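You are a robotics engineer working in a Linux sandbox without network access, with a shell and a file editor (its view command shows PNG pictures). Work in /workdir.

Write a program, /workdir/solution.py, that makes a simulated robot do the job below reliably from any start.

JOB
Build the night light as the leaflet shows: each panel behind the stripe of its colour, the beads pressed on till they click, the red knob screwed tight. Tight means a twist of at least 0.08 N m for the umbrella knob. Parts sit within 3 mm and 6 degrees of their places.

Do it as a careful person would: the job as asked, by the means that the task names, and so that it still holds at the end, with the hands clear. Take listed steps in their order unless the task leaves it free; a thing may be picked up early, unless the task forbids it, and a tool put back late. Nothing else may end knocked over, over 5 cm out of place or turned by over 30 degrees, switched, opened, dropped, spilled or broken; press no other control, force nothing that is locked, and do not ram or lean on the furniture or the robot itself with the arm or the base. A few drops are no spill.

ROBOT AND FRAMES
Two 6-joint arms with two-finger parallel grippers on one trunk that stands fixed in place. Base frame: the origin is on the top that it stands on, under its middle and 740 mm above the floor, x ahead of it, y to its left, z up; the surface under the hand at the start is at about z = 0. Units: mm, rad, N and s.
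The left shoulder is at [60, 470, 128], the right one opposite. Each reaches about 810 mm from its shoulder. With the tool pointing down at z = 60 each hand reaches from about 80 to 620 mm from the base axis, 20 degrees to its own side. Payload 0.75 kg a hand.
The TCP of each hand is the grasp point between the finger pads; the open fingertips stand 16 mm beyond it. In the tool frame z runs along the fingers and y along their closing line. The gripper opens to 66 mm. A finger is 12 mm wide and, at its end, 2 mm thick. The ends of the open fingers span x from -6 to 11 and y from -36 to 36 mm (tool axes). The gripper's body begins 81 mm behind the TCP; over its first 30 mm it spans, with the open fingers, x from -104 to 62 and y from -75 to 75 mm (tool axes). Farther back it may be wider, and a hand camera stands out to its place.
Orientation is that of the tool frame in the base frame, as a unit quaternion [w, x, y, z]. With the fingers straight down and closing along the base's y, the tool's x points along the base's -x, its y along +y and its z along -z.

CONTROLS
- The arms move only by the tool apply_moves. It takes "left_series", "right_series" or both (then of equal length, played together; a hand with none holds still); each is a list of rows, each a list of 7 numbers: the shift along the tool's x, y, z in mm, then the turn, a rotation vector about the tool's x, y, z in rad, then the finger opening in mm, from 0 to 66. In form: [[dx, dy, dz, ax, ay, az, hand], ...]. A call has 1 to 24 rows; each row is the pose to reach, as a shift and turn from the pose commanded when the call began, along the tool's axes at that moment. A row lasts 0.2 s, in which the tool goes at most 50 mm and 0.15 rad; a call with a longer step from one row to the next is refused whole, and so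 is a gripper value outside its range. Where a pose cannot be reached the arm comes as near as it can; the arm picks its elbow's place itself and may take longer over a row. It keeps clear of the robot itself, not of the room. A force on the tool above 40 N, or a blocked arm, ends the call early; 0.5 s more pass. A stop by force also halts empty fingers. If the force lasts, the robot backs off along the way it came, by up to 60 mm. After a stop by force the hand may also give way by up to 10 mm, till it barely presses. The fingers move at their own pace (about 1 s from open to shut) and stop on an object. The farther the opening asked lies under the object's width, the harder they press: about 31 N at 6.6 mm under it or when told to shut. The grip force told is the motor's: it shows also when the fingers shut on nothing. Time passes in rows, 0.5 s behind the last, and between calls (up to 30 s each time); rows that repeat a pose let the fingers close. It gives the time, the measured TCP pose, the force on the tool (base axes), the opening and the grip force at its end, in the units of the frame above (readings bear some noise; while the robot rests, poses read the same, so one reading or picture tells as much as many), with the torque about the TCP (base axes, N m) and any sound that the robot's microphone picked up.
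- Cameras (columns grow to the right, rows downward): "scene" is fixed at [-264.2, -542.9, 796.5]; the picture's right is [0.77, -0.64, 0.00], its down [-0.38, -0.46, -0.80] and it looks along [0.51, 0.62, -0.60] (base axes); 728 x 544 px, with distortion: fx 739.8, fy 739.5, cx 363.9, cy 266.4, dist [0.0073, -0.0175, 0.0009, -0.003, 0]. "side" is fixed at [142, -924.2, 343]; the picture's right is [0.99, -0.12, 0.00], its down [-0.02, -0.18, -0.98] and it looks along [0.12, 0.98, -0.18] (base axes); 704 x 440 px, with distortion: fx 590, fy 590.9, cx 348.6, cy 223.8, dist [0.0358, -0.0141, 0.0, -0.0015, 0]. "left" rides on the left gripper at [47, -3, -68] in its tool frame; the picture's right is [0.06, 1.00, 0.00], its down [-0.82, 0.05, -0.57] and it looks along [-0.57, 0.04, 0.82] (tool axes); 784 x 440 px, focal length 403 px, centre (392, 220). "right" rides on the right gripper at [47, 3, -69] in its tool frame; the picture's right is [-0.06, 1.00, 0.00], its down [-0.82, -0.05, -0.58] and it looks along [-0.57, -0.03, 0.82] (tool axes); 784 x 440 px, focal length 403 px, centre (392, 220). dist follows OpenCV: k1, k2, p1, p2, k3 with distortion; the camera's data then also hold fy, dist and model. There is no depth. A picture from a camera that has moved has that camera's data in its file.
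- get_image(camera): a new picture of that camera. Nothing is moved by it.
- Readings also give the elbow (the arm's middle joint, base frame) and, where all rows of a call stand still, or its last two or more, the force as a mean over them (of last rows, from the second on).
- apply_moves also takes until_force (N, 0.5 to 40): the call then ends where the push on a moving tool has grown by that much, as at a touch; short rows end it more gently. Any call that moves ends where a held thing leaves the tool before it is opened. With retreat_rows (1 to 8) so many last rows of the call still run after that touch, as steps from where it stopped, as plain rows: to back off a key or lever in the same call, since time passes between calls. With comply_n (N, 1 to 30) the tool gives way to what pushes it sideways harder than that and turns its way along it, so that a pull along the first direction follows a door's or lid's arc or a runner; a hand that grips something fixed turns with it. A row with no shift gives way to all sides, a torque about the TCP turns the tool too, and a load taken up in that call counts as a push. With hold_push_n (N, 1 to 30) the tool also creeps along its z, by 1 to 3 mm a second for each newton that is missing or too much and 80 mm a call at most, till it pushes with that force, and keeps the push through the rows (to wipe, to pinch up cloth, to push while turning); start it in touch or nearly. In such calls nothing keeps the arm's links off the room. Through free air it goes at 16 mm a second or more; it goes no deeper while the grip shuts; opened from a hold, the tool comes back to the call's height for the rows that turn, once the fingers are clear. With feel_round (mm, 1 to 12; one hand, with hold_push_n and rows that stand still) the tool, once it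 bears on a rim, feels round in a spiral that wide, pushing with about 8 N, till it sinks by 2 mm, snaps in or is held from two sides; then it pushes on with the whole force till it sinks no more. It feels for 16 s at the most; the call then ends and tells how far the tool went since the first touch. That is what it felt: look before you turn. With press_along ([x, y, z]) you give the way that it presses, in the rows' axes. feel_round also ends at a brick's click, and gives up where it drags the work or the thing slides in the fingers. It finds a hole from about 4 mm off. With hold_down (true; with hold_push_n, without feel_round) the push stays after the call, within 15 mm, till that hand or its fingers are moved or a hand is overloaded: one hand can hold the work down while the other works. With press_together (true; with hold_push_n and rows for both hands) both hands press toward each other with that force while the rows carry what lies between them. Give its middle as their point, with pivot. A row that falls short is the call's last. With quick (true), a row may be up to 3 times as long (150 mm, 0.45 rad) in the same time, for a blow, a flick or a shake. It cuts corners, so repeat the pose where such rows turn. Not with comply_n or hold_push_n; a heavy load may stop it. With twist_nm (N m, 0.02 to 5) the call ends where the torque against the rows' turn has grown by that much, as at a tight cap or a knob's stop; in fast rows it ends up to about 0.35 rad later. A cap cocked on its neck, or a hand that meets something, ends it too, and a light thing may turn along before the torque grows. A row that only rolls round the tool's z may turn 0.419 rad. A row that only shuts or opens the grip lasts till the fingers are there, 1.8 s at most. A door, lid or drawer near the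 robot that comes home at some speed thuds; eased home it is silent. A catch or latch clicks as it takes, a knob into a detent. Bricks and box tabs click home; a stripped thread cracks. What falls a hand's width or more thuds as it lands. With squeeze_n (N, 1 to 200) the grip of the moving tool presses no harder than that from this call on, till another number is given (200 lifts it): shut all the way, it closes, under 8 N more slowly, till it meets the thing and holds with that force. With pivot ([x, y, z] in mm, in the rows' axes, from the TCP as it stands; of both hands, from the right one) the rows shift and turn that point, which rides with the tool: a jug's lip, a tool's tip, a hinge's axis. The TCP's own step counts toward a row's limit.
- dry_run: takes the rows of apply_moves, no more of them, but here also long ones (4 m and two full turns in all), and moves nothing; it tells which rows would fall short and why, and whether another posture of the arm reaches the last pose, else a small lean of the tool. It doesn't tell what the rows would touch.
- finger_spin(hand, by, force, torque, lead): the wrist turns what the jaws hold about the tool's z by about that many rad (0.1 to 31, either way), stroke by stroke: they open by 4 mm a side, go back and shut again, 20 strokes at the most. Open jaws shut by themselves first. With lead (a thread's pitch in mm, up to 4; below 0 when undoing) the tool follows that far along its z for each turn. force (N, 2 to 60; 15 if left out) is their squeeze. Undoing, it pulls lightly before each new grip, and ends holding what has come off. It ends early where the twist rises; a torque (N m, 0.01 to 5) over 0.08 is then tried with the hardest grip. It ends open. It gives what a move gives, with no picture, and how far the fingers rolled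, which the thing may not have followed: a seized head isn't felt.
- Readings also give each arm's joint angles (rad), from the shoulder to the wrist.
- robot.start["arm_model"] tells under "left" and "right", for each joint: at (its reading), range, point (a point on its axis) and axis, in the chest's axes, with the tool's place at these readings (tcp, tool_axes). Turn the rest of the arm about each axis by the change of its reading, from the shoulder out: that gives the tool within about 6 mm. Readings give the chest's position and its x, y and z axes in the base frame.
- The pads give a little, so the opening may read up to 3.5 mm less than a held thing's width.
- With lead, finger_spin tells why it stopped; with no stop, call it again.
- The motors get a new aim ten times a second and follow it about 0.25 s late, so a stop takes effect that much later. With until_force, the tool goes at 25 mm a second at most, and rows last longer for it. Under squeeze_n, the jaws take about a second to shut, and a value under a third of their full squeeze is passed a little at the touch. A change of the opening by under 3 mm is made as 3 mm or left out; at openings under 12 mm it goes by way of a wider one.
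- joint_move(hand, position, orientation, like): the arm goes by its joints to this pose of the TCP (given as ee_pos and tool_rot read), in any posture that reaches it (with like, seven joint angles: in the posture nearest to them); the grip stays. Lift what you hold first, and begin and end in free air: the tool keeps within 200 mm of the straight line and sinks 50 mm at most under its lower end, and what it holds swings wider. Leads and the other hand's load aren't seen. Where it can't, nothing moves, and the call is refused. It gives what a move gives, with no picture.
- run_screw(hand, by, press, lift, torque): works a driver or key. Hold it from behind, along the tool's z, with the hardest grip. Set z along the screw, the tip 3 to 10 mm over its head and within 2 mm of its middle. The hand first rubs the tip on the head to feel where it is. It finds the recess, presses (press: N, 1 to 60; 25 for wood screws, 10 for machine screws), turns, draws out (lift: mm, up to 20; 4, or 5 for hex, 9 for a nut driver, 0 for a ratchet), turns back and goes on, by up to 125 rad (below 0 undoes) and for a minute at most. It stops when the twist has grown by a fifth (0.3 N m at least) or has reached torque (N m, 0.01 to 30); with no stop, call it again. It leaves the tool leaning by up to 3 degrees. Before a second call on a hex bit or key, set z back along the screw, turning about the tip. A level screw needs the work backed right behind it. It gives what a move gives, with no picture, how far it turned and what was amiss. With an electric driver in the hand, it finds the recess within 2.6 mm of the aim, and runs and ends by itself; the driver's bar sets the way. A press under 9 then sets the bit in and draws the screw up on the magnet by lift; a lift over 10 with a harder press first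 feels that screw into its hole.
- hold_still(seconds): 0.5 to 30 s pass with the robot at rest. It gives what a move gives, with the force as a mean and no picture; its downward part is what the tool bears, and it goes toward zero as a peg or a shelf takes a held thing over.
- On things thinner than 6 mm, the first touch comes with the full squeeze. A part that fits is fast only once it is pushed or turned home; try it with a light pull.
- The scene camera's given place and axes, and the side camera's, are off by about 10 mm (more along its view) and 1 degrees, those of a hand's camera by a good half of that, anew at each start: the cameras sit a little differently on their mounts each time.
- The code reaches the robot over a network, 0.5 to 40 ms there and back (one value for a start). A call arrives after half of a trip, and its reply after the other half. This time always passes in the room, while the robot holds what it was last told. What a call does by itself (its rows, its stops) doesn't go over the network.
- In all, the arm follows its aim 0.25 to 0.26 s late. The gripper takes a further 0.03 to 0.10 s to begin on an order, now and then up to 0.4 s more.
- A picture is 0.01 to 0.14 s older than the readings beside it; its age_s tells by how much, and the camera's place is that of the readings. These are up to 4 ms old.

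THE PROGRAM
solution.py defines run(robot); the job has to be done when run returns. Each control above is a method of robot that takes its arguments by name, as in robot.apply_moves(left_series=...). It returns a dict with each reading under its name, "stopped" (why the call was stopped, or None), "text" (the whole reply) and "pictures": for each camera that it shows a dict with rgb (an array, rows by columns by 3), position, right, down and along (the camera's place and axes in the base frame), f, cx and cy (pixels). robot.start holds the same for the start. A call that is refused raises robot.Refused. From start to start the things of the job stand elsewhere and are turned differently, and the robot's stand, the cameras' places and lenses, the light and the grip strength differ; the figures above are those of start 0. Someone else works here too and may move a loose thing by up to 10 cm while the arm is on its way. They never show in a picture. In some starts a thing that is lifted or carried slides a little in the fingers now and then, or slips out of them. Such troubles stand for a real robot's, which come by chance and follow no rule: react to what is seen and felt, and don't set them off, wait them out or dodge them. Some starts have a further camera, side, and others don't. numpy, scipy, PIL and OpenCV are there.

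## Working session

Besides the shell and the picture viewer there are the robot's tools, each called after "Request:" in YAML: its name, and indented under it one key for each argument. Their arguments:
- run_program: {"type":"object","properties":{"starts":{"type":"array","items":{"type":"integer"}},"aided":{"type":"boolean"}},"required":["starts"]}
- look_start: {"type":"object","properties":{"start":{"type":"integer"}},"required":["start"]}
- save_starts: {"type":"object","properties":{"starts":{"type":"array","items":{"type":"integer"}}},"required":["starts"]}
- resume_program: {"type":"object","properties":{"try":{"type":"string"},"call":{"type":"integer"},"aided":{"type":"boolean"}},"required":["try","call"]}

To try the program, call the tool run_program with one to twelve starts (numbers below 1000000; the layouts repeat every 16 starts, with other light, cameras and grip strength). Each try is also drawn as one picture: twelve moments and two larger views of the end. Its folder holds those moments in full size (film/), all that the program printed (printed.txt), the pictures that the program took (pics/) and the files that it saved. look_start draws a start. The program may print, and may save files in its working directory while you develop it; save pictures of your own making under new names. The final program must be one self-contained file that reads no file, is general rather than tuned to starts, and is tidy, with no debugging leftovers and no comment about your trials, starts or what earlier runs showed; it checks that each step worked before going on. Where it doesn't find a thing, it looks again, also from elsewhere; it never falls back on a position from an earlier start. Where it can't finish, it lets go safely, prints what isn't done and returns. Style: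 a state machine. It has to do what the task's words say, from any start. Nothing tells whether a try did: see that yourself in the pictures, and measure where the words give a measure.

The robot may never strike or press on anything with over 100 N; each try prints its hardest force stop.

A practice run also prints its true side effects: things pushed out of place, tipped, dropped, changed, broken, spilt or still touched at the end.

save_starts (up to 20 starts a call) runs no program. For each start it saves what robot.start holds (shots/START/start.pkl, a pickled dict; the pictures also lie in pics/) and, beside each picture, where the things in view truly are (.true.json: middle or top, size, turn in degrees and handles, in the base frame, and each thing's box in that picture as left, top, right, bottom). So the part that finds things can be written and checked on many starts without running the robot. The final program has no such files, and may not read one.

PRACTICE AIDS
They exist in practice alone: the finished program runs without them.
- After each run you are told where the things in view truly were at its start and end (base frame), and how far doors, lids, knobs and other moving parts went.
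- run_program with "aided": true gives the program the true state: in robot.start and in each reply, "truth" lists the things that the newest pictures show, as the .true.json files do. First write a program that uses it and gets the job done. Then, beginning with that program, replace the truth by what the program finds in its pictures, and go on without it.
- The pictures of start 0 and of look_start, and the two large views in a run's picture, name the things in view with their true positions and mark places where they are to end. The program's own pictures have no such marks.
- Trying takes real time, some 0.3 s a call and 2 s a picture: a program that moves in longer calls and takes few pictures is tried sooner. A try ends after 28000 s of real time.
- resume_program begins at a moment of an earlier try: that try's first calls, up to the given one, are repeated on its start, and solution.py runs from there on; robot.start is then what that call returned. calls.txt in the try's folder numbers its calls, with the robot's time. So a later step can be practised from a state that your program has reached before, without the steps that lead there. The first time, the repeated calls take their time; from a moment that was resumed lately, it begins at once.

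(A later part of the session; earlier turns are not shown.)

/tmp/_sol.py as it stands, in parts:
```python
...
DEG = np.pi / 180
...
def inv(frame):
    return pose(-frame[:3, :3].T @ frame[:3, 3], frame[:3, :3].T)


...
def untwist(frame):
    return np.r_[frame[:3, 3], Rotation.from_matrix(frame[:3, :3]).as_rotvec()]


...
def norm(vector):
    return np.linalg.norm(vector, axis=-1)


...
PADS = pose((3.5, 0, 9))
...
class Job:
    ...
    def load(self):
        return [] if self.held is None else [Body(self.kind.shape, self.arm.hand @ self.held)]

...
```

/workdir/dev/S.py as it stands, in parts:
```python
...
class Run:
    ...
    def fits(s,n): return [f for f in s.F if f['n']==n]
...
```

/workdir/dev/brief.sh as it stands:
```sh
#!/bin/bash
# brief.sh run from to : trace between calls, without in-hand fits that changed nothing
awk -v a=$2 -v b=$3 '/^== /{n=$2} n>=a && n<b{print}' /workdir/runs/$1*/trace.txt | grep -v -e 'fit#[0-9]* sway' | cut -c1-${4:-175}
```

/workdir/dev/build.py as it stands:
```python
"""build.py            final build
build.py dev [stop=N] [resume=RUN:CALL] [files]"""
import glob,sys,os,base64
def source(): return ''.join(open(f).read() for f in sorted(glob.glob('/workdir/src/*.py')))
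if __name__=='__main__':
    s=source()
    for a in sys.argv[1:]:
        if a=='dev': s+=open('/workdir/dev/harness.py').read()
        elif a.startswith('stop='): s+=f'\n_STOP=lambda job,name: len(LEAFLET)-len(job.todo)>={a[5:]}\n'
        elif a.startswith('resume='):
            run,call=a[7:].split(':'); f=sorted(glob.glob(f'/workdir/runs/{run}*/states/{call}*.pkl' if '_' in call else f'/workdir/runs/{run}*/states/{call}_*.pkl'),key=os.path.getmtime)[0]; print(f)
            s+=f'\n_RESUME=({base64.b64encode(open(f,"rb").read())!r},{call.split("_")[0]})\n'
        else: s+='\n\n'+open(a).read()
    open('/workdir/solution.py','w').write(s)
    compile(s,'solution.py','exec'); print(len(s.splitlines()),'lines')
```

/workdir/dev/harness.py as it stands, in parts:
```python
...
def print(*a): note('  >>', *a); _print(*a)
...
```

View /workdir/runs/024_start58/film.png

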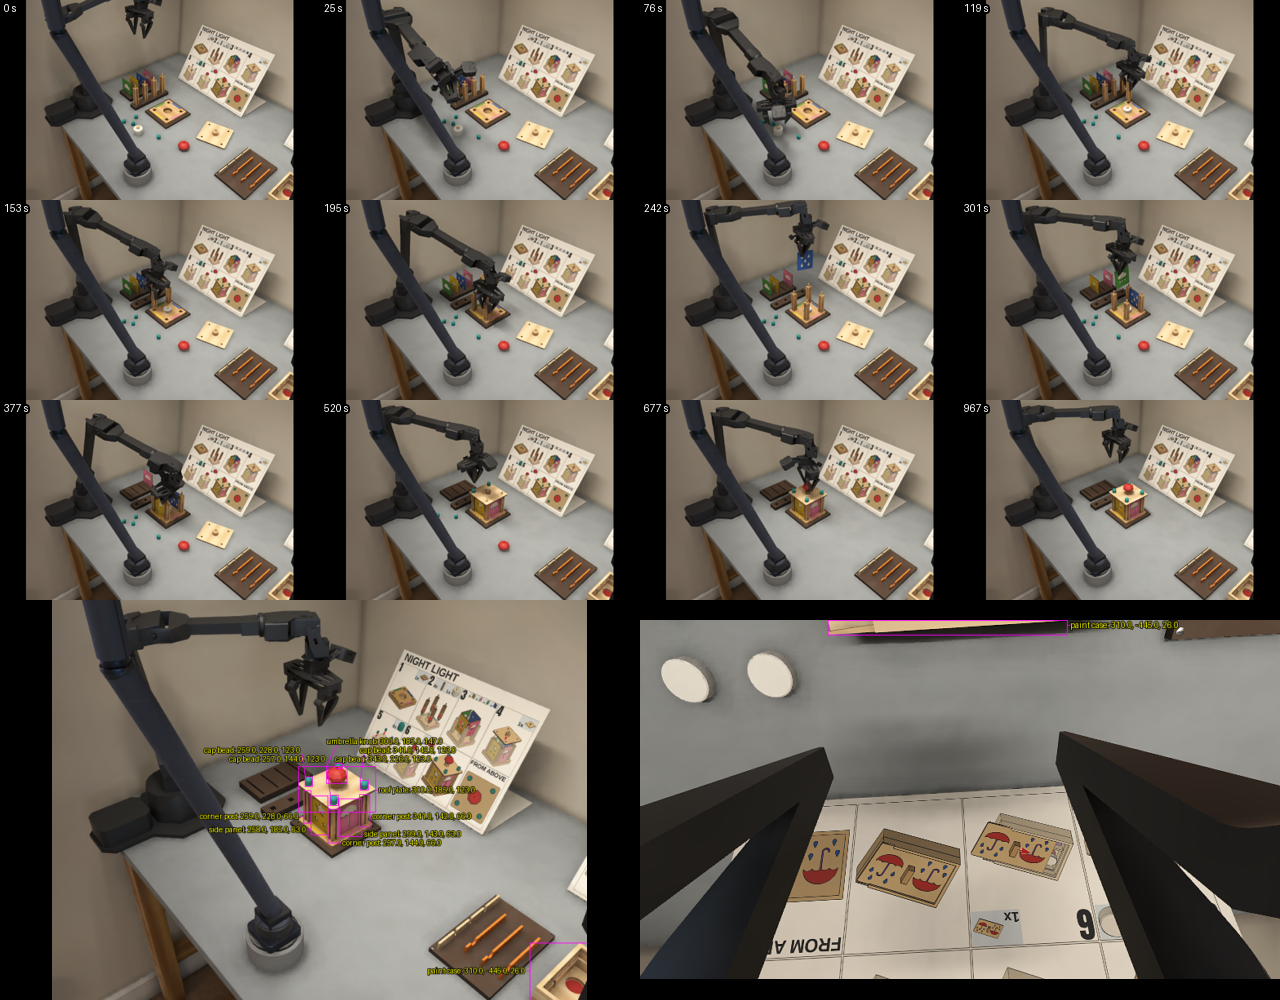

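```bash
cd /workdir && dev/brief.sh 024_start58 193 258 | cut -c1-170
```

```text
== 193 t=235 real=500 bring blue panel 0
  move#195 travel x40 to [336.  190.9 218.5] err [-0.13 -0.21  0.49 -0.39 -0.21 -0.02] F [-4.   4.6 -2.4] gap 2.8 off [  0.15  -0.76 121.58]
    fit#197 locate_held blue panel v1 s0.90 n157 [-0.    0.05 -0.05  0.29  0.02  0.12]
    fit#197 locate_held blue panel v1 s0.89 n157 [ 0.03  0.02 -0.14  0.44  0.02  0.15]
    fit#197 locate_held blue panel v1 s0.76 n156 [ 0.37  0.04 -1.28  0.4  -0.12  0.2 ]
    fit#197 locate_held blue panel v1 s0.77 n156 [ 0.38  0.05 -0.89  0.36  0.46  0.2 ]
    fit#197 locate_held blue panel v1 s0.77 n156 [ 0.38  0.05 -0.89  0.36  0.46  0.2 ]
    fit#197 locate_held blue panel v1 s0.77 n156 [ 0.38  0.05 -0.89  0.36  0.46  0.2 ]
    fit#197 review other v1 s0.94 n338 [-0.26 -0.02 -0.27 -0.04  0.03  0.1 ]
== 197 t=246 real=512 line_up blue panel 0
  move#198 line_up x5 to [335.7 191.  194.8] err [-0.18 -0.26 -2.61 -0.19  0.23  0.06] F [ 2.  -1.5  0.7] gap 2.8 off [-0.49 -0.52 95.43]
  move#199 line_up x1 to [335.7 191.  189.3] err [-0.66 -0.14 -0.11 -0.19  0.24  0.18] F [ 3.  -1.9  2.7] gap 2.8 off [-0.95 -0.4  92.43]
    fit#200 locate_held blue panel v1 s0.86 n158 [ 0.01 -0.05 -0.    0.25  0.02  0.05]
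    fit#200 locate_held blue panel v1 s0.87 n158 [ 0.01 -0.06 -0.01  0.26  0.02  0.06]
    fit#200 locate_held blue panel v1 s0.72 n156 [ 0.43 -0.07 -1.45  0.31 -0.18  0.1 ]
    fit#200 locate_held blue panel v1 s0.70 n156 [ 0.45 -0.11 -0.67  0.29  0.4   0.13]
    fit#200 locate_held blue panel v1 s0.70 n156 [ 0.45 -0.11 -0.67  0.29  0.4   0.13]
    fit#200 locate_held blue panel v1 s0.70 n156 [ 0.45 -0.11 -0.67  0.29  0.4   0.13]
    fit#200 review other v1 s0.88 n364 [-0.09  0.15 -0.24 -0.03 -0.04  0.05]
  move#201 line_up x1 to [335.5 191.2 194.9] err [-0.83  0.59  0.57 -0.09  0.24  0.1 ] F [ 0.3  0.2 -3.6] gap 2.8 off [-1.14  0.47 98.59]
  move#202 line_up x3 to [335.5 191.2 189.4] err [-1.12  0.35 -0.6   0.16 -0.   -0.14] F [ 0.2 -0.6  1.6] gap 2.8 off [-1.15  0.58 91.86]
    fit#203 locate_held blue panel v1 s0.79 n137 [ 0.01 -0.01  0.02  0.06  0.   -0.  ]
    fit#203 locate_held blue panel v1 s0.82 n142 [ 0.   -0.01  0.03  0.03  0.01  0.02]
    fit#203 locate_held blue panel v1 s0.81 n156 [-0.55  0.05  0.82 -0.16 -0.62 -0.01]
    fit#203 locate_held blue panel v1 s0.85 n151 [-0.47  0.05  0.59 -0.27 -0.43 -0.04]
    fit#203 locate_held blue panel v1 s0.85 n151 [-0.47  0.05  0.59 -0.27 -0.43 -0.04]
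    fit#203 locate_held blue panel v1 s0.85 n151 [-0.47  0.05  0.59 -0.27 -0.43 -0.04]
    fit#203 review other v1 s0.85 n364 [-0.1   0.12 -0.32 -0.01 -0.03 -0.06]
  move#204 line_up x1 to [335.4 191.2 194.8] err [-1.1  -0.37 -0.04  0.17  0.07  0.01] F [-2.8  2.1 -2.9] gap 2.8 off [-1.2  -0.14 97.92]
  move#205 line_up x2 to [335.4 191.2 189.3] err [ 0.03 -1.17  0.66  0.17  0.06 -0.1 ] F [ 0.6 -1.5  3.4] gap 2.8 off [-0.08 -0.94 93.12]
    fit#206 locate_held blue panel v1 s0.87 n158 [-0.    0.03 -0.01 -0.14  0.01  0.  ]
    fit#206 locate_held blue panel v1 s0.93 n158 [-0.    0.05 -0.02 -0.22  0.01  0.  ]
    fit#206 review other v1 s0.89 n341 [ 0.02 -0.09 -0.33 -0.03 -0.06  0.07]
  move#207 line_up x1 to [335.4 191.2 194.8] err [ 1.29 -0.15  2.22  0.08  0.08  0.07] F [ 0.2 -1.1 -4.4] gap 2.8 off [  1.19  -0.03 100.2 ]
  move#208 line_up x3 to [335.4 191.2 189.3] err [0.23 0.17 1.24 0.   0.16 0.07] F [ 5.7 -5.3  1.2] gap 2.8 off [ 0.02  0.17 93.74]
    fit#209 locate_held blue panel v1 s0.83 n158 [-0.01  0.03  0.01 -0.13  0.   -0.04]
    fit#209 locate_held blue panel v1 s0.86 n158 [-0.01  0.02  0.01 -0.11  0.   -0.03]
    fit#209 locate_held blue panel v1 s0.76 n156 [ 0.38  0.03 -1.35 -0.1  -0.19  0.06]
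    fit#209 locate_held blue panel v1 s0.76 n156 [ 0.4   0.03 -0.57 -0.1   0.38  0.06]
    fit#209 locate_held blue panel v1 s0.76 n156 [ 0.4   0.03 -0.57 -0.1   0.38  0.06]
    fit#209 locate_held blue panel v1 s0.76 n156 [ 0.4   0.03 -0.57 -0.1   0.38  0.06]
    fit#209 review other v1 s0.89 n364 [-0.12 -0.06 -0.24 -0.04 -0.03 -0.05]
== 209 t=256 real=527 insert blue panel 0
  move#210 lower_to x2 to [335.3 191.2 182.9] err [ 0.95 -0.53  0.64  0.01 -0.13 -0.01] F [ 0.9 -0.9  3. ] gap 2.8 off [ 1.13 -0.52 86.64]
    fit#211 locate_held blue panel v1 s0.79 n158 [-0.    0.02  0.01  0.02 -0.02  0.03]
    fit#211 locate_held blue panel v1 s0.79 n158 [-0.01  0.01  0.02  0.04 -0.02  0.03]
    fit#211 locate_held blue panel v1 s0.78 n158 [-0.01  0.01  0.03  0.03 -0.02  0.03]
    fit#211 locate_held blue panel v1 s0.78 n158 [-0.01  0.01  0.03  0.03 -0.02  0.03]
    fit#211 locate_held blue panel v1 s0.78 n158 [-0.01  0.01  0.03  0.03 -0.02  0.03]
    fit#211 locate_held blue panel v1 s0.78 n158 [-0.01  0.01  0.03  0.03 -0.02  0.03]
    fit#211 review other v1 s0.87 n352 [ 0.13 -0.25 -0.33 -0.04  0.26 -0.08]
  move#212 lower_to7 x1 to [335.9 190.8 182.6] err [ 0.2  -0.02 -3.54  0.32  0.36 -0.  ] F [ 0.7 -0.3  2. ] gap 2.8 off [-0.31  0.43 82.39]
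    fit#213 locate_held blue panel v1 s0.77 n137 [ 0.    0.01  0.01 -0.03 -0.    0.01]
    fit#213 locate_held blue panel v1 s0.79 n136 [-0.01  0.    0.04 -0.02 -0.02  0.01]
    fit#213 locate_held blue panel v1 s0.94 n136 [-0.45 -0.01  0.68  0.04 -0.52  0.  ]
    fit#213 review other v1 s0.91 n367 [ 0.31 -0.32 -0.26 -0.1  -0.    0.  ]
  move#214 lower_to x1 to [335.2 191.6 177.5] err [ 0.45 -0.02 -0.17  0.14 -0.07  0.02] F [ 5.3 -4.1  1.1] gap 2.8 off [ 0.55  0.17 79.8 ]
    fit#215 locate_held blue panel v1 s0.95 n135 [-0.01 -0.01  0.01 -0.   -0.   -0.01]
    fit#215 locate_held blue panel v1 s0.95 n135 [-0.02 -0.01  0.02 -0.   -0.01 -0.01]
    fit#215 review other v1 s0.89 n344 [ 0.3  -0.99 -0.5  -0.76  0.06  0.27]
  move#216 lower_to x3 to [335.6 193.  167.2] err [-1.    0.65 -0.94  0.07  0.15  0.13] F [ 1.9 -1.1  2.6] gap 2.8 off [-1.19  0.75 69.04]
    fit#217 locate_held blue panel v1 s0.91 n127 [-0.02  0.    0.02  0.04  0.03 -0.  ]
    fit#217 locate_held blue panel v1 s0.91 n127 [-0.02  0.    0.04  0.05  0.03 -0.  ]
    fit#217 review other v1 s0.65 n389 [-0.32  0.43  0.01  0.33 -0.2  -0.34]
  move#218 lower_to x8 to [335.5 191.  137.9] err [-0.25  0.6   0.34 -0.02  0.15  0.12] F [ 0.4 -0.3  3.2] gap 2.8 off [-0.44  0.57 40.35]
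    fit#219 locate_held blue panel v1 s0.93 n107 [ 0.02 -0.01  0.01 -0.05 -0.02  0.04]
    fit#219 locate_held blue panel v1 s0.93 n107 [ 0.01 -0.01  0.03 -0.05 -0.05  0.04]
    fit#219 review other v1 s0.77 n352 [ 0.26 -2.    0.12 -1.03  0.03  0.47]
  move#220 lower_to x11 to [335.4 193.2  96.9] err [-0.68 -1.78  1.02 -0.42 -0.31 -0.28] F [ 0.4 -2.9  3.4] gap 2.8 off [-0.31 -2.37  0.12]
    fit#221 locate_held blue panel v1 s0.84 n45 [ 0.    0.02 -0.    0.01 -0.    0.03]
    fit#221 locate_held blue panel v1 s0.84 n45 [ 0.    0.03 -0.01 -0.02 -0.01  0.03]
    fit#221 locate_held blue panel v1 s0.93 n67 [-0.02  0.05 -0.19 -0.11 -0.86  0.02]
    fit#221 review other v1 s0.54 n501 [-0.01  0.06  0.48 -0.13 -0.3  -0.52]
  move#222 let_go x1 to [335.3 191.7  98. ] err [-0.77 -0.35 -0.65  0.03 -0.02  0.  ] F [-1.5  1.6 -2.2] gap 2.8 off [-0.63 -2.35 -0.4 ]
  move#224 let_go x3 to [334.3 191.1 130.4] err [ 0.93 -0.83  0.53 -0.17 -0.   -0.18] F [-0.1 -0.4 -4.1] gap 22.8
== 224 t=269 real=552 inspect blue panel 0
    fit#225 review other v1 s0.76 n695 [ 0.25  0.19  0.61 -0.07 -0.26 -0.48]
    fit#225 locate_over blue panel v1 s1.00 n66 [ 0.27 -0.34  0.28  0.04 -0.    0.29]
    fit#225 locate_over blue panel v1 s0.97 n65 [-0.18 -0.16  0.49  0.16 -0.84  0.3 ]
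== 225 t=269 real=554 advance blue panel 0
== 225 t=269 real=554 choose green panel 1
== 225 t=269 real=554 approach green panel 1
  move#226 travel x13 to [235.  416.7 114. ] err [-0.8   0.98  0.76 -0.05 -0.01  0.08] F [0.3 0.6 2.8] gap 22.8
    fit#228 locate green panel v1 s0.98 n118 [ 0.3  -0.69 -0.1  -0.09 -0.23  0.33]
== 228 t=274 real=559 take green panel 1
  move#229 take x3 to [235.5 416.4  89. ] err [-0.13  0.96 -0.11 -0.22 -0.18  0.27] F [ 1.2 -1.   3. ] gap 22.8
    fit#230 refit green panel v1 s0.94 n136 [ 0.56  0.08 -0.48 -0.07 -0.04  0.04]
  move#231 take x2 to [235.4 416.4  82.5] err [ 0.1   0.67  0.26 -0.09 -0.23 -0.17] F [-0.4 -0.6  3.5] gap 22.8
    fit#232 refit green panel v1 s0.93 n136 [ 0.17 -0.17 -0.38 -0.07 -0.01  0.07]
    fit#234 locate_held green panel v1 s0.93 n136 [ 0.05 -0.01  0.05 -0.07  0.04  0.03]
    fit#234 locate_held green panel v1 s0.93 n136 [ 0.02 -0.01  0.14 -0.07  0.02  0.04]
  move#235 get_clear x2 to [235.4 417.  104.8] err [-0.82  0.43  0.63  0.11  0.05 -0.55] F [ 0.6 -0.4 -3.2] gap 2.8
    fit#236 locate_held green panel v1 s0.97 n157 [ 0.02 -0.01  0.02 -0.28  0.05  0.02]
    fit#236 locate_held green panel v1 s0.97 n157 [ 0.02 -0.01  0.06 -0.29  0.06  0.01]
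== 236 t=279 real=567 bring green panel 1
  move#237 travel x21 to [281.1 221.  219. ] err [-1.27 -0.67 -0.66  0.04  0.01  0.17] F [-2.6  4.3 -2. ] gap 2.8 off [ -1.29  -0.57 120.33]
    fit#239 locate_held green panel v1 s0.87 n157 [-0.02 -0.05  0.06  0.22 -0.05  0.16]
    fit#239 locate_held green panel v1 s0.89 n157 [-0.06 -0.    0.22  0.26 -0.07  0.01]
    fit#239 locate_held green panel v1 s0.90 n157 [-0.12  0.    0.32  0.26 -0.09  0.01]
    fit#239 locate_held green panel v1 s0.90 n157 [-0.13  0.   -0.07  0.26 -0.09  0.01]
    fit#239 review other v1 s0.90 n261 [ 0.53  0.15 -0.21 -0.07 -0.15  0.11]
== 239 t=286 real=576 line_up green panel 1
  move#240 line_up x4 to [281.1 221.2 195.2] err [-0.89 -0.48 -1.29 -0.28 -0.05 -0.05] F [ 0.8 -1.   2.8] gap 2.8 off [-0.82 -0.88 96.72]
  move#241 line_up x2 to [281.1 221.2 189.7] err [-0.03 -0.38 -1.49 -0.16  0.05  0.01] F [-0.7  0.3  1. ] gap 2.8 off [-0.1  -0.61 91.  ]
    fit#242 locate_held green panel v1 s0.83 n157 [-0.02 -0.04  0.06  0.11 -0.02  0.03]
    fit#242 locate_held green panel v1 s0.87 n157 [-0.05  0.03  0.17  0.12 -0.03 -0.14]
    fit#242 locate_held green panel v1 s0.87 n157 [-0.1   0.03  0.25  0.11 -0.04 -0.13]
    fit#242 locate_held green panel v1 s0.87 n157 [-0.1   0.03  0.25  0.11 -0.04 -0.13]
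    fit#242 locate_held green panel v1 s0.87 n157 [-0.1   0.03  0.25  0.11 -0.04 -0.13]
    fit#242 locate_held green panel v1 s0.87 n157 [-0.1   0.03  0.25  0.11 -0.04 -0.13]
    fit#242 review other v1 s0.92 n298 [ 0.16  0.08 -0.34 -0.18 -0.11 -0.02]
  move#243 line_up x2 to [281.3 221.4 195.1] err [-0.11 -0.06 -1.47 -0.05  0.04 -0.06] F [ 0.7  0.6 -3.6] gap 2.8 off [-0.16 -0.15 96.52]
  move#244 line_up x2 to [281.3 221.4 189.6] err [ 0.33 -0.63 -0.68 -0.04 -0.08 -0.01] F [-0.1 -1.6  3. ] gap 2.8 off [ 0.43 -0.69 91.83]
    fit#245 locate_held green panel v1 s0.84 n157 [-0.03 -0.01  0.05 -0.01  0.   -0.  ]
    fit#245 locate_held green panel v1 s0.87 n157 [-0.05  0.02  0.12 -0.01 -0.   -0.07]
    fit#245 locate_held green panel v1 s0.87 n157 [-0.09  0.03  0.19 -0.01 -0.02 -0.07]
    fit#245 locate_held green panel v1 s0.87 n157 [-0.09  0.03  0.19 -0.01 -0.02 -0.07]
    fit#245 locate_held green panel v1 s0.87 n157 [-0.09  0.03  0.19 -0.01 -0.02 -0.07]
    fit#245 locate_held green panel v1 s0.87 n157 [-0.09  0.03  0.19 -0.01 -0.02 -0.07]
    fit#245 review other v1 s0.90 n279 [ 0.02 -0.28 -0.33 -0.18 -0.09  0.01]
  move#246 line_up x1 to [281.4 221.7 195.1] err [ 0.26 -1.18 -0.25  0.07  0.05 -0.08] F [ 1.  -0.7 -4.3] gap 2.8 off [ 0.19 -1.1  97.74]
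  move#247 line_up x2 to [281.4 221.7 189.6] err [ 1.16  0.1  -1.23 -0.05  0.03 -0.01] F [ 4.2 -5.5  1.7] gap 2.8 off [ 1.11  0.02 91.27]
    fit#248 locate_held green panel v1 s0.87 n157 [ 0.01  0.04  0.04 -0.03 -0.01 -0.01]
    fit#248 locate_held green panel v1 s0.89 n157 [-0.01  0.11  0.1  -0.05 -0.02 -0.19]
    fit#248 locate_held green panel v1 s0.89 n157 [-0.03  0.11  0.14 -0.04 -0.03 -0.19]
    fit#248 locate_held green panel v1 s0.89 n157 [-0.03  0.11 -0.26 -0.04 -0.03 -0.18]
    fit#248 locate_held green panel v1 s0.89 n157 [-0.03  0.11 -0.26 -0.04 -0.03 -0.18]
    fit#248 locate_held green panel v1 s0.89 n157 [-0.03  0.11 -0.26 -0.04 -0.03 -0.18]
    fit#248 review other v1 s0.92 n268 [ 0.51 -0.36 -0.11 -0.16 -0.11  0.01]
  move#249 line_up x2 to [281.2 221.3 195.4] err [ 0.59 -0.55 -0.92 -0.02 -0.08 -0.08] F [ 1.1  0.5 -4.2] gap 2.8 off [ 0.71 -0.59 97.1 ]
  move#250 line_up x2 to [281.2 221.3 189.9] err [-0.19 -0.93 -0.   -0.12 -0.08 -0.02] F [ 2.7 -2.5  2.7] gap 2.8 off [-0.07 -1.1  92.51]
    fit#251 locate_held green panel v1 s0.85 n157 [-0.01 -0.01  0.03  0.01 -0.01 -0.02]
    fit#251 locate_held green panel v1 s0.88 n157 [-0.03  0.05  0.08  0.   -0.02 -0.2 ]
    fit#251 locate_held green panel v1 s0.89 n157 [-0.05  0.06  0.12  0.01 -0.03 -0.19]
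    fit#251 locate_held green panel v1 s0.89 n157 [-0.05  0.06  0.12  0.01 -0.03 -0.19]
    fit#251 locate_held green panel v1 s0.89 n157 [-0.05  0.06  0.12  0.01 -0.03 -0.19]
    fit#251 locate_held green panel v1 s0.89 n157 [-0.05  0.06  0.12  0.01 -0.03 -0.19]
    fit#251 review other v1 s0.91 n287 [-0.27 -0.39 -0.   -0.17 -0.12  0.01]
== 251 t=296 real=591 insert green panel 1
  move#252 lower_to x2 to [281.5 221.5 183.5] err [ 0.57 -1.75  2.27 -0.25 -0.22 -0.07] F [ 0.  -1.3  6.7] gap 3.0 off [ 0.88 -2.11 88.32]
    fit#253 locate_held green panel v1 s0.50 n157 [ 0.06  0.09  0.03 -0.12  0.02 -0.07]
    fit#253 locate_held green panel v1 s0.55 n149 [-0.1   0.06 -0.72  0.21 -0.55 -0.2 ]
    fit#253 locate_held green panel v1 s0.71 n147 [ 0.54  0.03 -0.72  0.27 -1.37 -0.24]
    fit#253 locate_held green panel v1 s0.86 n145 [ 0.03  0.09  0.03  0.08  0.3  -0.23]
    fit#253 locate_held green panel v1 s0.86 n145 [ 0.03  0.09  0.03  0.08  0.3  -0.23]
    fit#253 locate_held green panel v1 s0.86 n145 [ 0.03  0.09  0.03  0.08  0.3  -0.23]
    fit#253 review other v1 s0.91 n289 [ 0.35 -0.15 -0.07 -0.2  -0.12 -0.01]
  move#254 lower_to7 x1 to [281.6 221.3 183.4] err [-1.18 -1.58 -0.79  0.1  -0.07 -0.19] F [-3.3  3.4  0.9] gap 3.0 off [-1.08 -1.48 85.22]
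    fit#255 locate_held green panel v1 s0.55 n125 [ 0.    0.07  0.   -0.24  0.    0.09]
    fit#255 locate_held green panel v1 s0.55 n125 [ 0.    0.08  0.03 -0.29  0.01  0.08]
    fit#255 locate_held green panel v1 s0.65 n130 [-0.07  0.05  0.42 -0.15 -1.85  0.13]
    fit#255 locate_held green panel v1 s0.66 n122 [-0.02 -0.04 -0.01 -0.1  -0.01  0.33]
    fit#255 locate_held green panel v1 s0.87 n126 [ 0.26 -0.16 -0.67  0.12  0.02  0.25]
    fit#255 locate_held green panel v1 s0.87 n126 [ 0.26 -0.16 -0.67  0.12  0.02  0.25]
  >> green panel, insert: the part has shifted in the fingers
== 255 t=299 real=598 recover green panel 1
  move#257 get_clear x3 to [280.8 219.9 207.7] err [ 0.74 -0.36 -1.47  0.09  0.24 -0.17] F [ 0.5 -0.3 -3.8] gap 2.8
    fit#258 locate_held green panel v1 s0.83 n111 [ 0.    0.01 -0.    0.06 -0.05  0.09]
    fit#258 locate_held green panel v1 s0.83 n111 [ 0.01 -0.13  0.    0.49 -0.07  0.12]
    fit#258 locate_held green panel v1 s0.72 n124 [ 0.01 -0.02 -0.01  0.01 -0.06  0.02]
    fit#258 locate_held green panel v1 s0.72 n124 [ 0.01 -0.02 -0.01  0.01 -0.06  0.02]
    fit#258 locate_held green panel v1 s0.72 n124 [ 0.01 -0.02 -0.01  0.01 -0.06  0.02]
    fit#258 locate_held green panel v1 s0.72 n124 [ 0.01 -0.02 -0.01  0.01 -0.06  0.02]
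```

```bash
cd /workdir && f(){ echo "## $1"; grep ^plate runs/$1/trace.txt | grep -o "('roof.*" | cut -c1-250; dev/brief.sh $1 $2 $3 | grep -v locate_held | cut -c1-150; }; f 024_start52 337 352; f 024_start54 309 320; f 024_start56 443 451; f 024_start58 438 446; f 024_start55 378 392
```

```text
## 024_start52
('roof', [357.0, -55.0]), ('bead', [154.0, 143.0]), ('bead', [164.0, 250.0]), ('bead', [179.0, 60.0]), ('bead', [296.0, 77.0]), ('knob', None)]
== 337 t=379 real=758 inspect pink panel 3
    fit#338 review other v1 s0.83 n609 [ 0.1   0.03  0.89 -0.11 -0.17 -0.06]
    fit#338 locate_over pink panel v1 s0.96 n57 [-0.57 -0.17  0.42  0.04 -0.04  0.17]
    fit#338 locate_over pink panel v1 s0.93 n57 [-0.02 -0.15  0.04  0.04  0.1   0.22]
== 338 t=379 real=761 advance pink panel 3
== 338 t=379 real=761 choose roof 0
== 338 t=379 real=771 approach roof 0
  move#339 travel x11 to [353.7 -50.3  63.5] err [-0.3   0.55 -1.23  0.16 -0.06  0.24] F [-5.  10.1 -0.4] gap 42.9
    fit#341 locate roof v1 s0.11 n261 [ 0.14 -0.29  0.38 -0.03  0.07 -1.03]
== 341 t=386 real=778 choose roof 0
== 341 t=386 real=778 seek roof 0
  move#342 travel x9 to [382.5  43.4 172. ] err [ 0.11  1.53 -1.34  0.15 -0.08  0.42] F [ 7.7 -9.1  2. ] gap 65.8
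  move#345 travel x17 to [258.5 -28.6 172. ] err [-0.59  0.04  0.1   0.16  0.29  0.03] F [-2.6  9.7 -3.2] gap 65.8
== 347 t=396 real=794 choose roof 0
== 347 t=396 real=800 approach roof 0
  move#348 travel x10 to [293.3 -77.   62.8] err [-0.64 -0.37 -0.31  0.15  0.04  0.13] F [-4.8 10.8 -0.9] gap 42.9
    fit#350 locate roof v1 s0.91 n260 [ 0.29  1.01  2.2  -0.18  0.08  0.04]
== 350 t=403 real=806 take roof 0
  move#351 take x3 to [296.2 -81.5  33.5] err [-1.02  1.06 -1.4   0.08  0.01 -0.15] F [-1.2  3.1  2.4] gap 42.9
    fit#352 refit roof v1 s0.90 n258 [ 0.24 -0.07 -0.67  0.04  0.06  0.02]
  move#353 take x2 to [296.9 -82.5  24.8] err [ 0.31 -2.14 -1.1  -0.33 -0.16  0.1 ] F [-3.5  6.7  0.5] gap 42.9
  move#354 take x1 to [296.9 -82.5  24.8] err [-0.7   0.05 -1.23  0.14 -0.03  0.  ] F [  5.6 -12.2  -1.3] gap 42.9
    fit#355 refit roof v1 s0.86 n256 [-0.36 -0.03  1.05 -0.01  0.12 -0.02]
  move#358 get_clear x2 to [295.4 -80.7  45.5] err [ 0.07  0.76 -3.23  0.45  0.03  0.05] F [ 0.9 -1.3 -4.8] gap 22.7
## 024_start54
('roof', [330.0, -76.0]), ('bead', [308.0, 57.0]), ('bead', [166.0, 237.0]), ('bead', [219.0, 45.0]), ('bead', [149.0, 200.0]), ('knob', [157.0, 37.0])]
== 309 t=373 real=694 inspect pink panel 3
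    fit#310 review other v1 s0.78 n618 [ 0.42  0.    0.93 -0.03 -0.38 -0.02]
    fit#310 locate_over pink panel v1 s0.88 n64 [-0.49  0.21  0.35 -0.02 -0.04 -0.28]
    fit#310 locate_over pink panel v1 s0.62 n26 [ 0.    0.04 -0.   -0.05 -0.   -0.14]
== 310 t=373 real=695 advance pink panel 3
== 310 t=373 real=695 choose roof 0
== 310 t=373 real=699 approach roof 0
  move#311 travel x11 to [318.6 -68.2  61.9] err [-0.09  0.04  0.2  -0.14  0.35  0.15] F [-3.4  7.8  0.2] gap 42.9
    fit#313 locate roof v1 s0.09 n267 [ 0.42 -0.04 -0.51 -0.03  0.06  0.97]
== 313 t=380 real=706 choose roof 0
== 313 t=380 real=712 approach roof 0
  move#314 travel x6 to [362.4 -18.9  63.5] err [ 2.1  -0.61  2.48 -0.29 -0.41  0.15] F [-2.4  5.   0.9] gap 42.9
    fit#316 locate roof v1 s0.95 n257 [-0.15  0.15  0.38  0.01 -0.05  0.06]
== 316 t=385 real=718 take roof 0
  move#317 take x3 to [366.9 -21.8  32.4] err [-0.11  0.47 -0.66  0.1  -0.09 -0.08] F [ 0.7 -0.7  2.8] gap 42.9
    fit#318 refit roof v1 s0.86 n257 [ 0.33 -0.06  0.22 -0.03 -0.11 -0.02]
  move#319 take x2 to [368.3 -22.5  25.7] err [-0.19 -1.5   1.23 -0.39 -0.17 -0.14] F [-2.5  3.5  0.9] gap 42.9
  move#320 take x1 to [368.3 -22.5  25.7] err [-0.05  0.04 -0.16  0.13  0.01  0.16] F [-4.   8.4 -0.3] gap 42.9
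    fit#321 refit roof v1 s0.88 n256 [-0.17  0.11  0.2  -0.03 -0.09  0.02]
  move#324 get_clear x2 to [368.1 -22.2  47.6] err [-0.81  0.92 -2.11  0.21  0.11 -0.02] F [ 1.3 -1.1 -4.8] gap 22.7
## 024_start56
('roof', [471.0, -55.0]), ('bead', [87.0, 279.0]), ('bead', [263.0, 10.0]), ('bead', [163.0, 242.0]), ('bead', [163.0, 176.0]), ('knob', [217.0, -48.0])]
== 444 t=482 real=920 advance bead 1
== 444 t=482 real=920 choose bead 2
== 444 t=482 real=921 approach bead 2
  move#445 travel x22 to [159.3 175.4  64. ] err [ 0.2   1.69  0.35  0.28 -0.08  0.2 ] F [0.9 0.3 2.3] gap 35.0
    fit#447 locate bead v1 s0.26 n68 [ 0.09  0.11 -0.36 -0.03 -0.01 -0.  ]
== 447 t=489 real=929 choose bead 2
== 447 t=489 real=932 approach bead 2
  move#448 travel x7 to [159.4 242.3  63.4] err [ 0.7  -1.09 -0.63  0.08 -0.01  0.2 ] F [ 0.2 -0.7  3.2] gap 35.0
    fit#450 locate bead v1 s0.87 n68 [-0.32  0.18 -0.61  0.12 -0.13  0.  ]
== 450 t=494 real=938 take bead 2
  move#451 take x3 to [159.  242.5  27.8] err [ 1.58 -1.03  1.56  0.07  0.01  0.18] F [ 0.7 -1.   2.6] gap 35.0
    fit#452 refit bead v1 s0.85 n68 [ 0.04 -0.19 -0.99  0.07  0.01  0.  ]
  move#453 take x3 to [159.2 242.4  21. ] err [-0.42 -0.62  0.39  0.14  0.08 -0.39] F [0.2 0.1 2.4] gap 35.0
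    fit#454 refit bead v1 s0.78 n68 [ 0.25 -0.03 -0.98  0.04  0.07  0.  ]
  move#457 get_clear x2 to [158.7 242.7  42.7] err [ 0.4  -1.14 -0.12  0.15  0.05  0.06] F [ 0.  -0.5 -5.1] gap 14.6
## 024_start58
('roof', [350.0, -51.0]), ('bead', [169.0, 247.0]), ('bead', [111.0, 256.0]), ('bead', [163.0, 86.0]), ('bead', [132.0, 218.0]), ('knob', [201.0, -18.0])]
== 439 t=482 real=926 advance bead 0
== 439 t=482 real=926 choose bead 1
== 439 t=482 real=936 approach bead 1
  move#440 travel x12 to [132.4 214.7  63.3] err [-0.74  1.2  -0.62 -0.07 -0.05  0.01] F [ 0.4 -0.8  2. ] gap 35.0
    fit#442 locate bead v1 s0.15 n68 [ 0.48 -1.14  0.   -0.01 -0.05 -0.  ]
== 442 t=489 real=943 choose bead 1
== 442 t=489 real=945 approach bead 1
  move#443 travel x8 to [160.1  83.8  63.3] err [ 1.44  1.05 -0.13  0.01  0.08  0.04] F [-1.4  5.8 -1.4] gap 35.0
    fit#445 locate bead v1 s0.99 n68 [-0.71 -0.56 -0.76  0.02 -0.01 -0.  ]
== 445 t=494 real=951 take bead 1
  move#446 take x3 to [159.3  83.2  27.6] err [ 1.7  -0.68 -0.2  -0.2  -0.07 -0.01] F [ 0.3 -1.7  1.9] gap 35.0
    fit#447 refit bead v1 s0.94 n68 [ 0.17  0.15 -1.26 -0.05 -0.01  0.  ]
  move#448 take x2 to [159.5  83.3  20.7] err [ 0.21 -0.02 -0.58 -0.23 -0.12 -0.05] F [ 0.1 -1.1  3.3] gap 35.0
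    fit#449 refit bead v1 s0.99 n68 [ 0.23 -0.02 -1.07 -0.06  0.   -0.  ]
  move#452 get_clear x2 to [160.1  84.6  41.5] err [ 0.44 -0.8  -0.55 -0.14 -0.13 -0.34] F [-0.4 -0.8 -3.9] gap 15.0
## 024_start55
('roof', [452.0, -30.0]), ('bead', [190.0, 395.0]), ('bead', [274.0, 19.0]), ('bead', [162.0, 258.0]), ('bead', [153.0, 201.0]), ('knob', [135.0, 57.0])]
== 382 t=438 real=841 advance bead 0
== 382 t=438 real=841 choose bead 1
== 382 t=438 real=844 approach bead 1
  move#383 travel x10 to [193.5 394.4  63.7] err [ 1.22 -0.14  0.58  0.01 -0.29 -0.16] F [ 4.  -2.8  1.6] gap 35.1
    fit#385 locate bead v1 s0.93 n68 [-0.13 -0.06 -0.07 -0.06 -0.02  0.  ]
== 385 t=444 real=849 take bead 1
  move#386 take x3 to [193.4 394.4  28.6] err [ 0.55 -0.44  1.22  0.06 -0.18 -0.13] F [-0.9 -0.5  3.8] gap 35.1
    fit#387 refit bead v1 s0.10 n68 [ 0.46 -1.01  0.11  0.01  0.01  0.  ]
  >> bead, take: the part is not between the fingers
== 387 t=445 real=851 recover bead 1
  move#388 get_clear x3 to [194.3 394.6  55. ] err [ 0.5  -0.2   0.45  0.08 -0.09  0.13] F [ 0.4  0.2 -4.6] gap 35.1
== 388 t=447 real=853 choose bead 1
== 388 t=447 real=856 approach bead 1
  move#389 travel x17 to [152.7 197.9  63.9] err [ 0.62  0.89  0.26  0.07 -0.15  0.01] F [-1.8  3.8  0.7] gap 35.1
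    fit#391 locate bead v1 s0.85 n68 [-0.1  -0.55 -0.39 -0.05 -0.05  0.  ]
== 391 t=454 real=863 take bead 1
  move#392 take x3 to [152.5 197.4  28.5] err [ 0.4  -0.53  0.25  0.08  0.    0.02] F [-1.2 -0.6  3.1] gap 35.1
    fit#393 refit bead v1 s0.69 n68 [-0.1  -0.22 -0.72  0.    0.02 -0.  ]
  move#394 take x2 to [152.4 197.2  21.3] err [ 0.52 -0.49  0.26  0.07  0.1   0.15] F [ 1.2 -1.2  2.8] gap 35.1
    fit#395 refit bead v1 s0.76 n68 [ 0.08 -0.15 -0.69 -0.07  0.02  0.  ]
  move#398 get_clear x2 to [152.8 197.1  42.7] err [-0.49 -0.94 -0.29 -0.21  0.05  0.12] F [-0.1 -0.1 -4.3] gap 14.7
```

```bash
cd /workdir/dev && cat > slides.py <<'EOF'
# changes of the held pose over a run, from the saved states
from S import *
for d in sorted(x for a in sys.argv[1:] for x in glob.glob(f'/workdir/runs/{a}*')):
    run=d.split('/')[-1]; F=pickle.load(open(d+'/fits.pkl','rb')); T=open(d+'/trace.txt').read().splitlines()
    states=[(int(l.split()[1]),l.split()[4]) for l in T if l.startswith('==')]
    H={}
    for f in F:
        if np.allclose(f['hand'],np.eye(4)): H.setdefault(f['n'],f)
    H=list(H.values()); out=[]
    for a,b in zip(H,H[1:]):
        s=[x for n,x in states if n<a['n']][-1]
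        if a['name']!=b['name'] or any(x=='take' and a['n']<=n<b['n'] for n,x in states): continue
        c=untwist(inv(PADS)@b['start']@inv(a['start'])@PADS)
        if norm(c[:3])>1.3 or abs(c[4])>2.5*DEG: out.append(f"{a['n']} {s} {a['name'].split()[-1]} {c[2]:.1f}mm {c[4]/DEG:.0f}°")
    print(run,'; '.join(out))
EOF
python3 slides.py 024
```

```text
024_start46 
024_start47 74 bring post 2.1mm 0°; 249 take panel 1.3mm 5°
024_start51 
024_start52 
024_start53 266 take panel 1.7mm -0°; 373 bring bead 2.1mm -0°
024_start54 
024_start55 
024_start56 307 bring panel 5.9mm 21°
024_start57 249 take panel 2.0mm 0°
024_start58 119 insert post -1.0mm 4°; 255 insert panel -0.3mm -6°; 289 take panel 0.2mm 3°; 293 bring panel 2.8mm 5°; 315 insert panel -1.0mm 7°; 318 recover panel -0.4mm 4°
024_start59 446 insert bead -0.2mm -6°; 448 insert bead -0.8mm -10°
024_start60 164 line_up post 2.3mm -0°; 255 bring panel 2.4mm 4°
```

```bash
cd /workdir && python3 dev/build.py && awk 'length>120{print FILENAME":"FNR": "length}' src/*; python3 -m pyflakes --version; python3 -m pycodestyle --version; python3 - <<'EOF'
import re,ast,collections
s=open('/workdir/solution.py').read(); t=ast.parse(s)
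names=set()
for n in ast.walk(t):
    if isinstance(n,(ast.FunctionDef,ast.ClassDef)): names.add(n.name)
    if isinstance(n,ast.Name) and isinstance(n.ctx,ast.Store): names.add(n.id)
    if isinstance(n,ast.Attribute) and isinstance(n.ctx,ast.Store): names.add(n.attr)
    if isinstance(n,ast.arg): names.add(n.arg)
    if isinstance(n,ast.Import): names|={a.name for a in n.names}
w=collections.Counter(re.findall(r'\w+',s))
print([n for n in sorted(names) if w[n]<2])
print([n.name for n in ast.walk(t) if isinstance(n,(ast.FunctionDef,ast.ClassDef)) and not ast.get_docstring(n) and n.end_lineno-n.lineno>7])
EOF
grep -n "self.force\|\.force\b\|'white'\|'dark'" solution.py; python3 dev/build.py dev
```

```text
1903 lines
src/25_parts.py:28: 127
src/25_parts.py:37: 124
src/30_vision.py:68: 121
src/35_colour.py:6: 121
src/35_colour.py:15: 121
src/35_colour.py:35: 122
src/37_finder.py:43: 124
src/50_planning.py:45: 126
src/50_planning.py:117: 129
src/60_bench.py:80: 123
src/60_bench.py:143: 122
src/70_job.py:129: 131
src/70_job.py:204: 122
src/70_job.py:343: 126
['numpy', 'run']
['Part', 'line', 'solid', '__init__', '__init__', 'take', '__init__', '__init__', 'step', 'plan_grasp', 'start', 'take', 'press']
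908:        self.force = self.reading('contact_force')
2005 lines
python3.13: No module named pyflakes
python3.13: No module named pycodestyle
```

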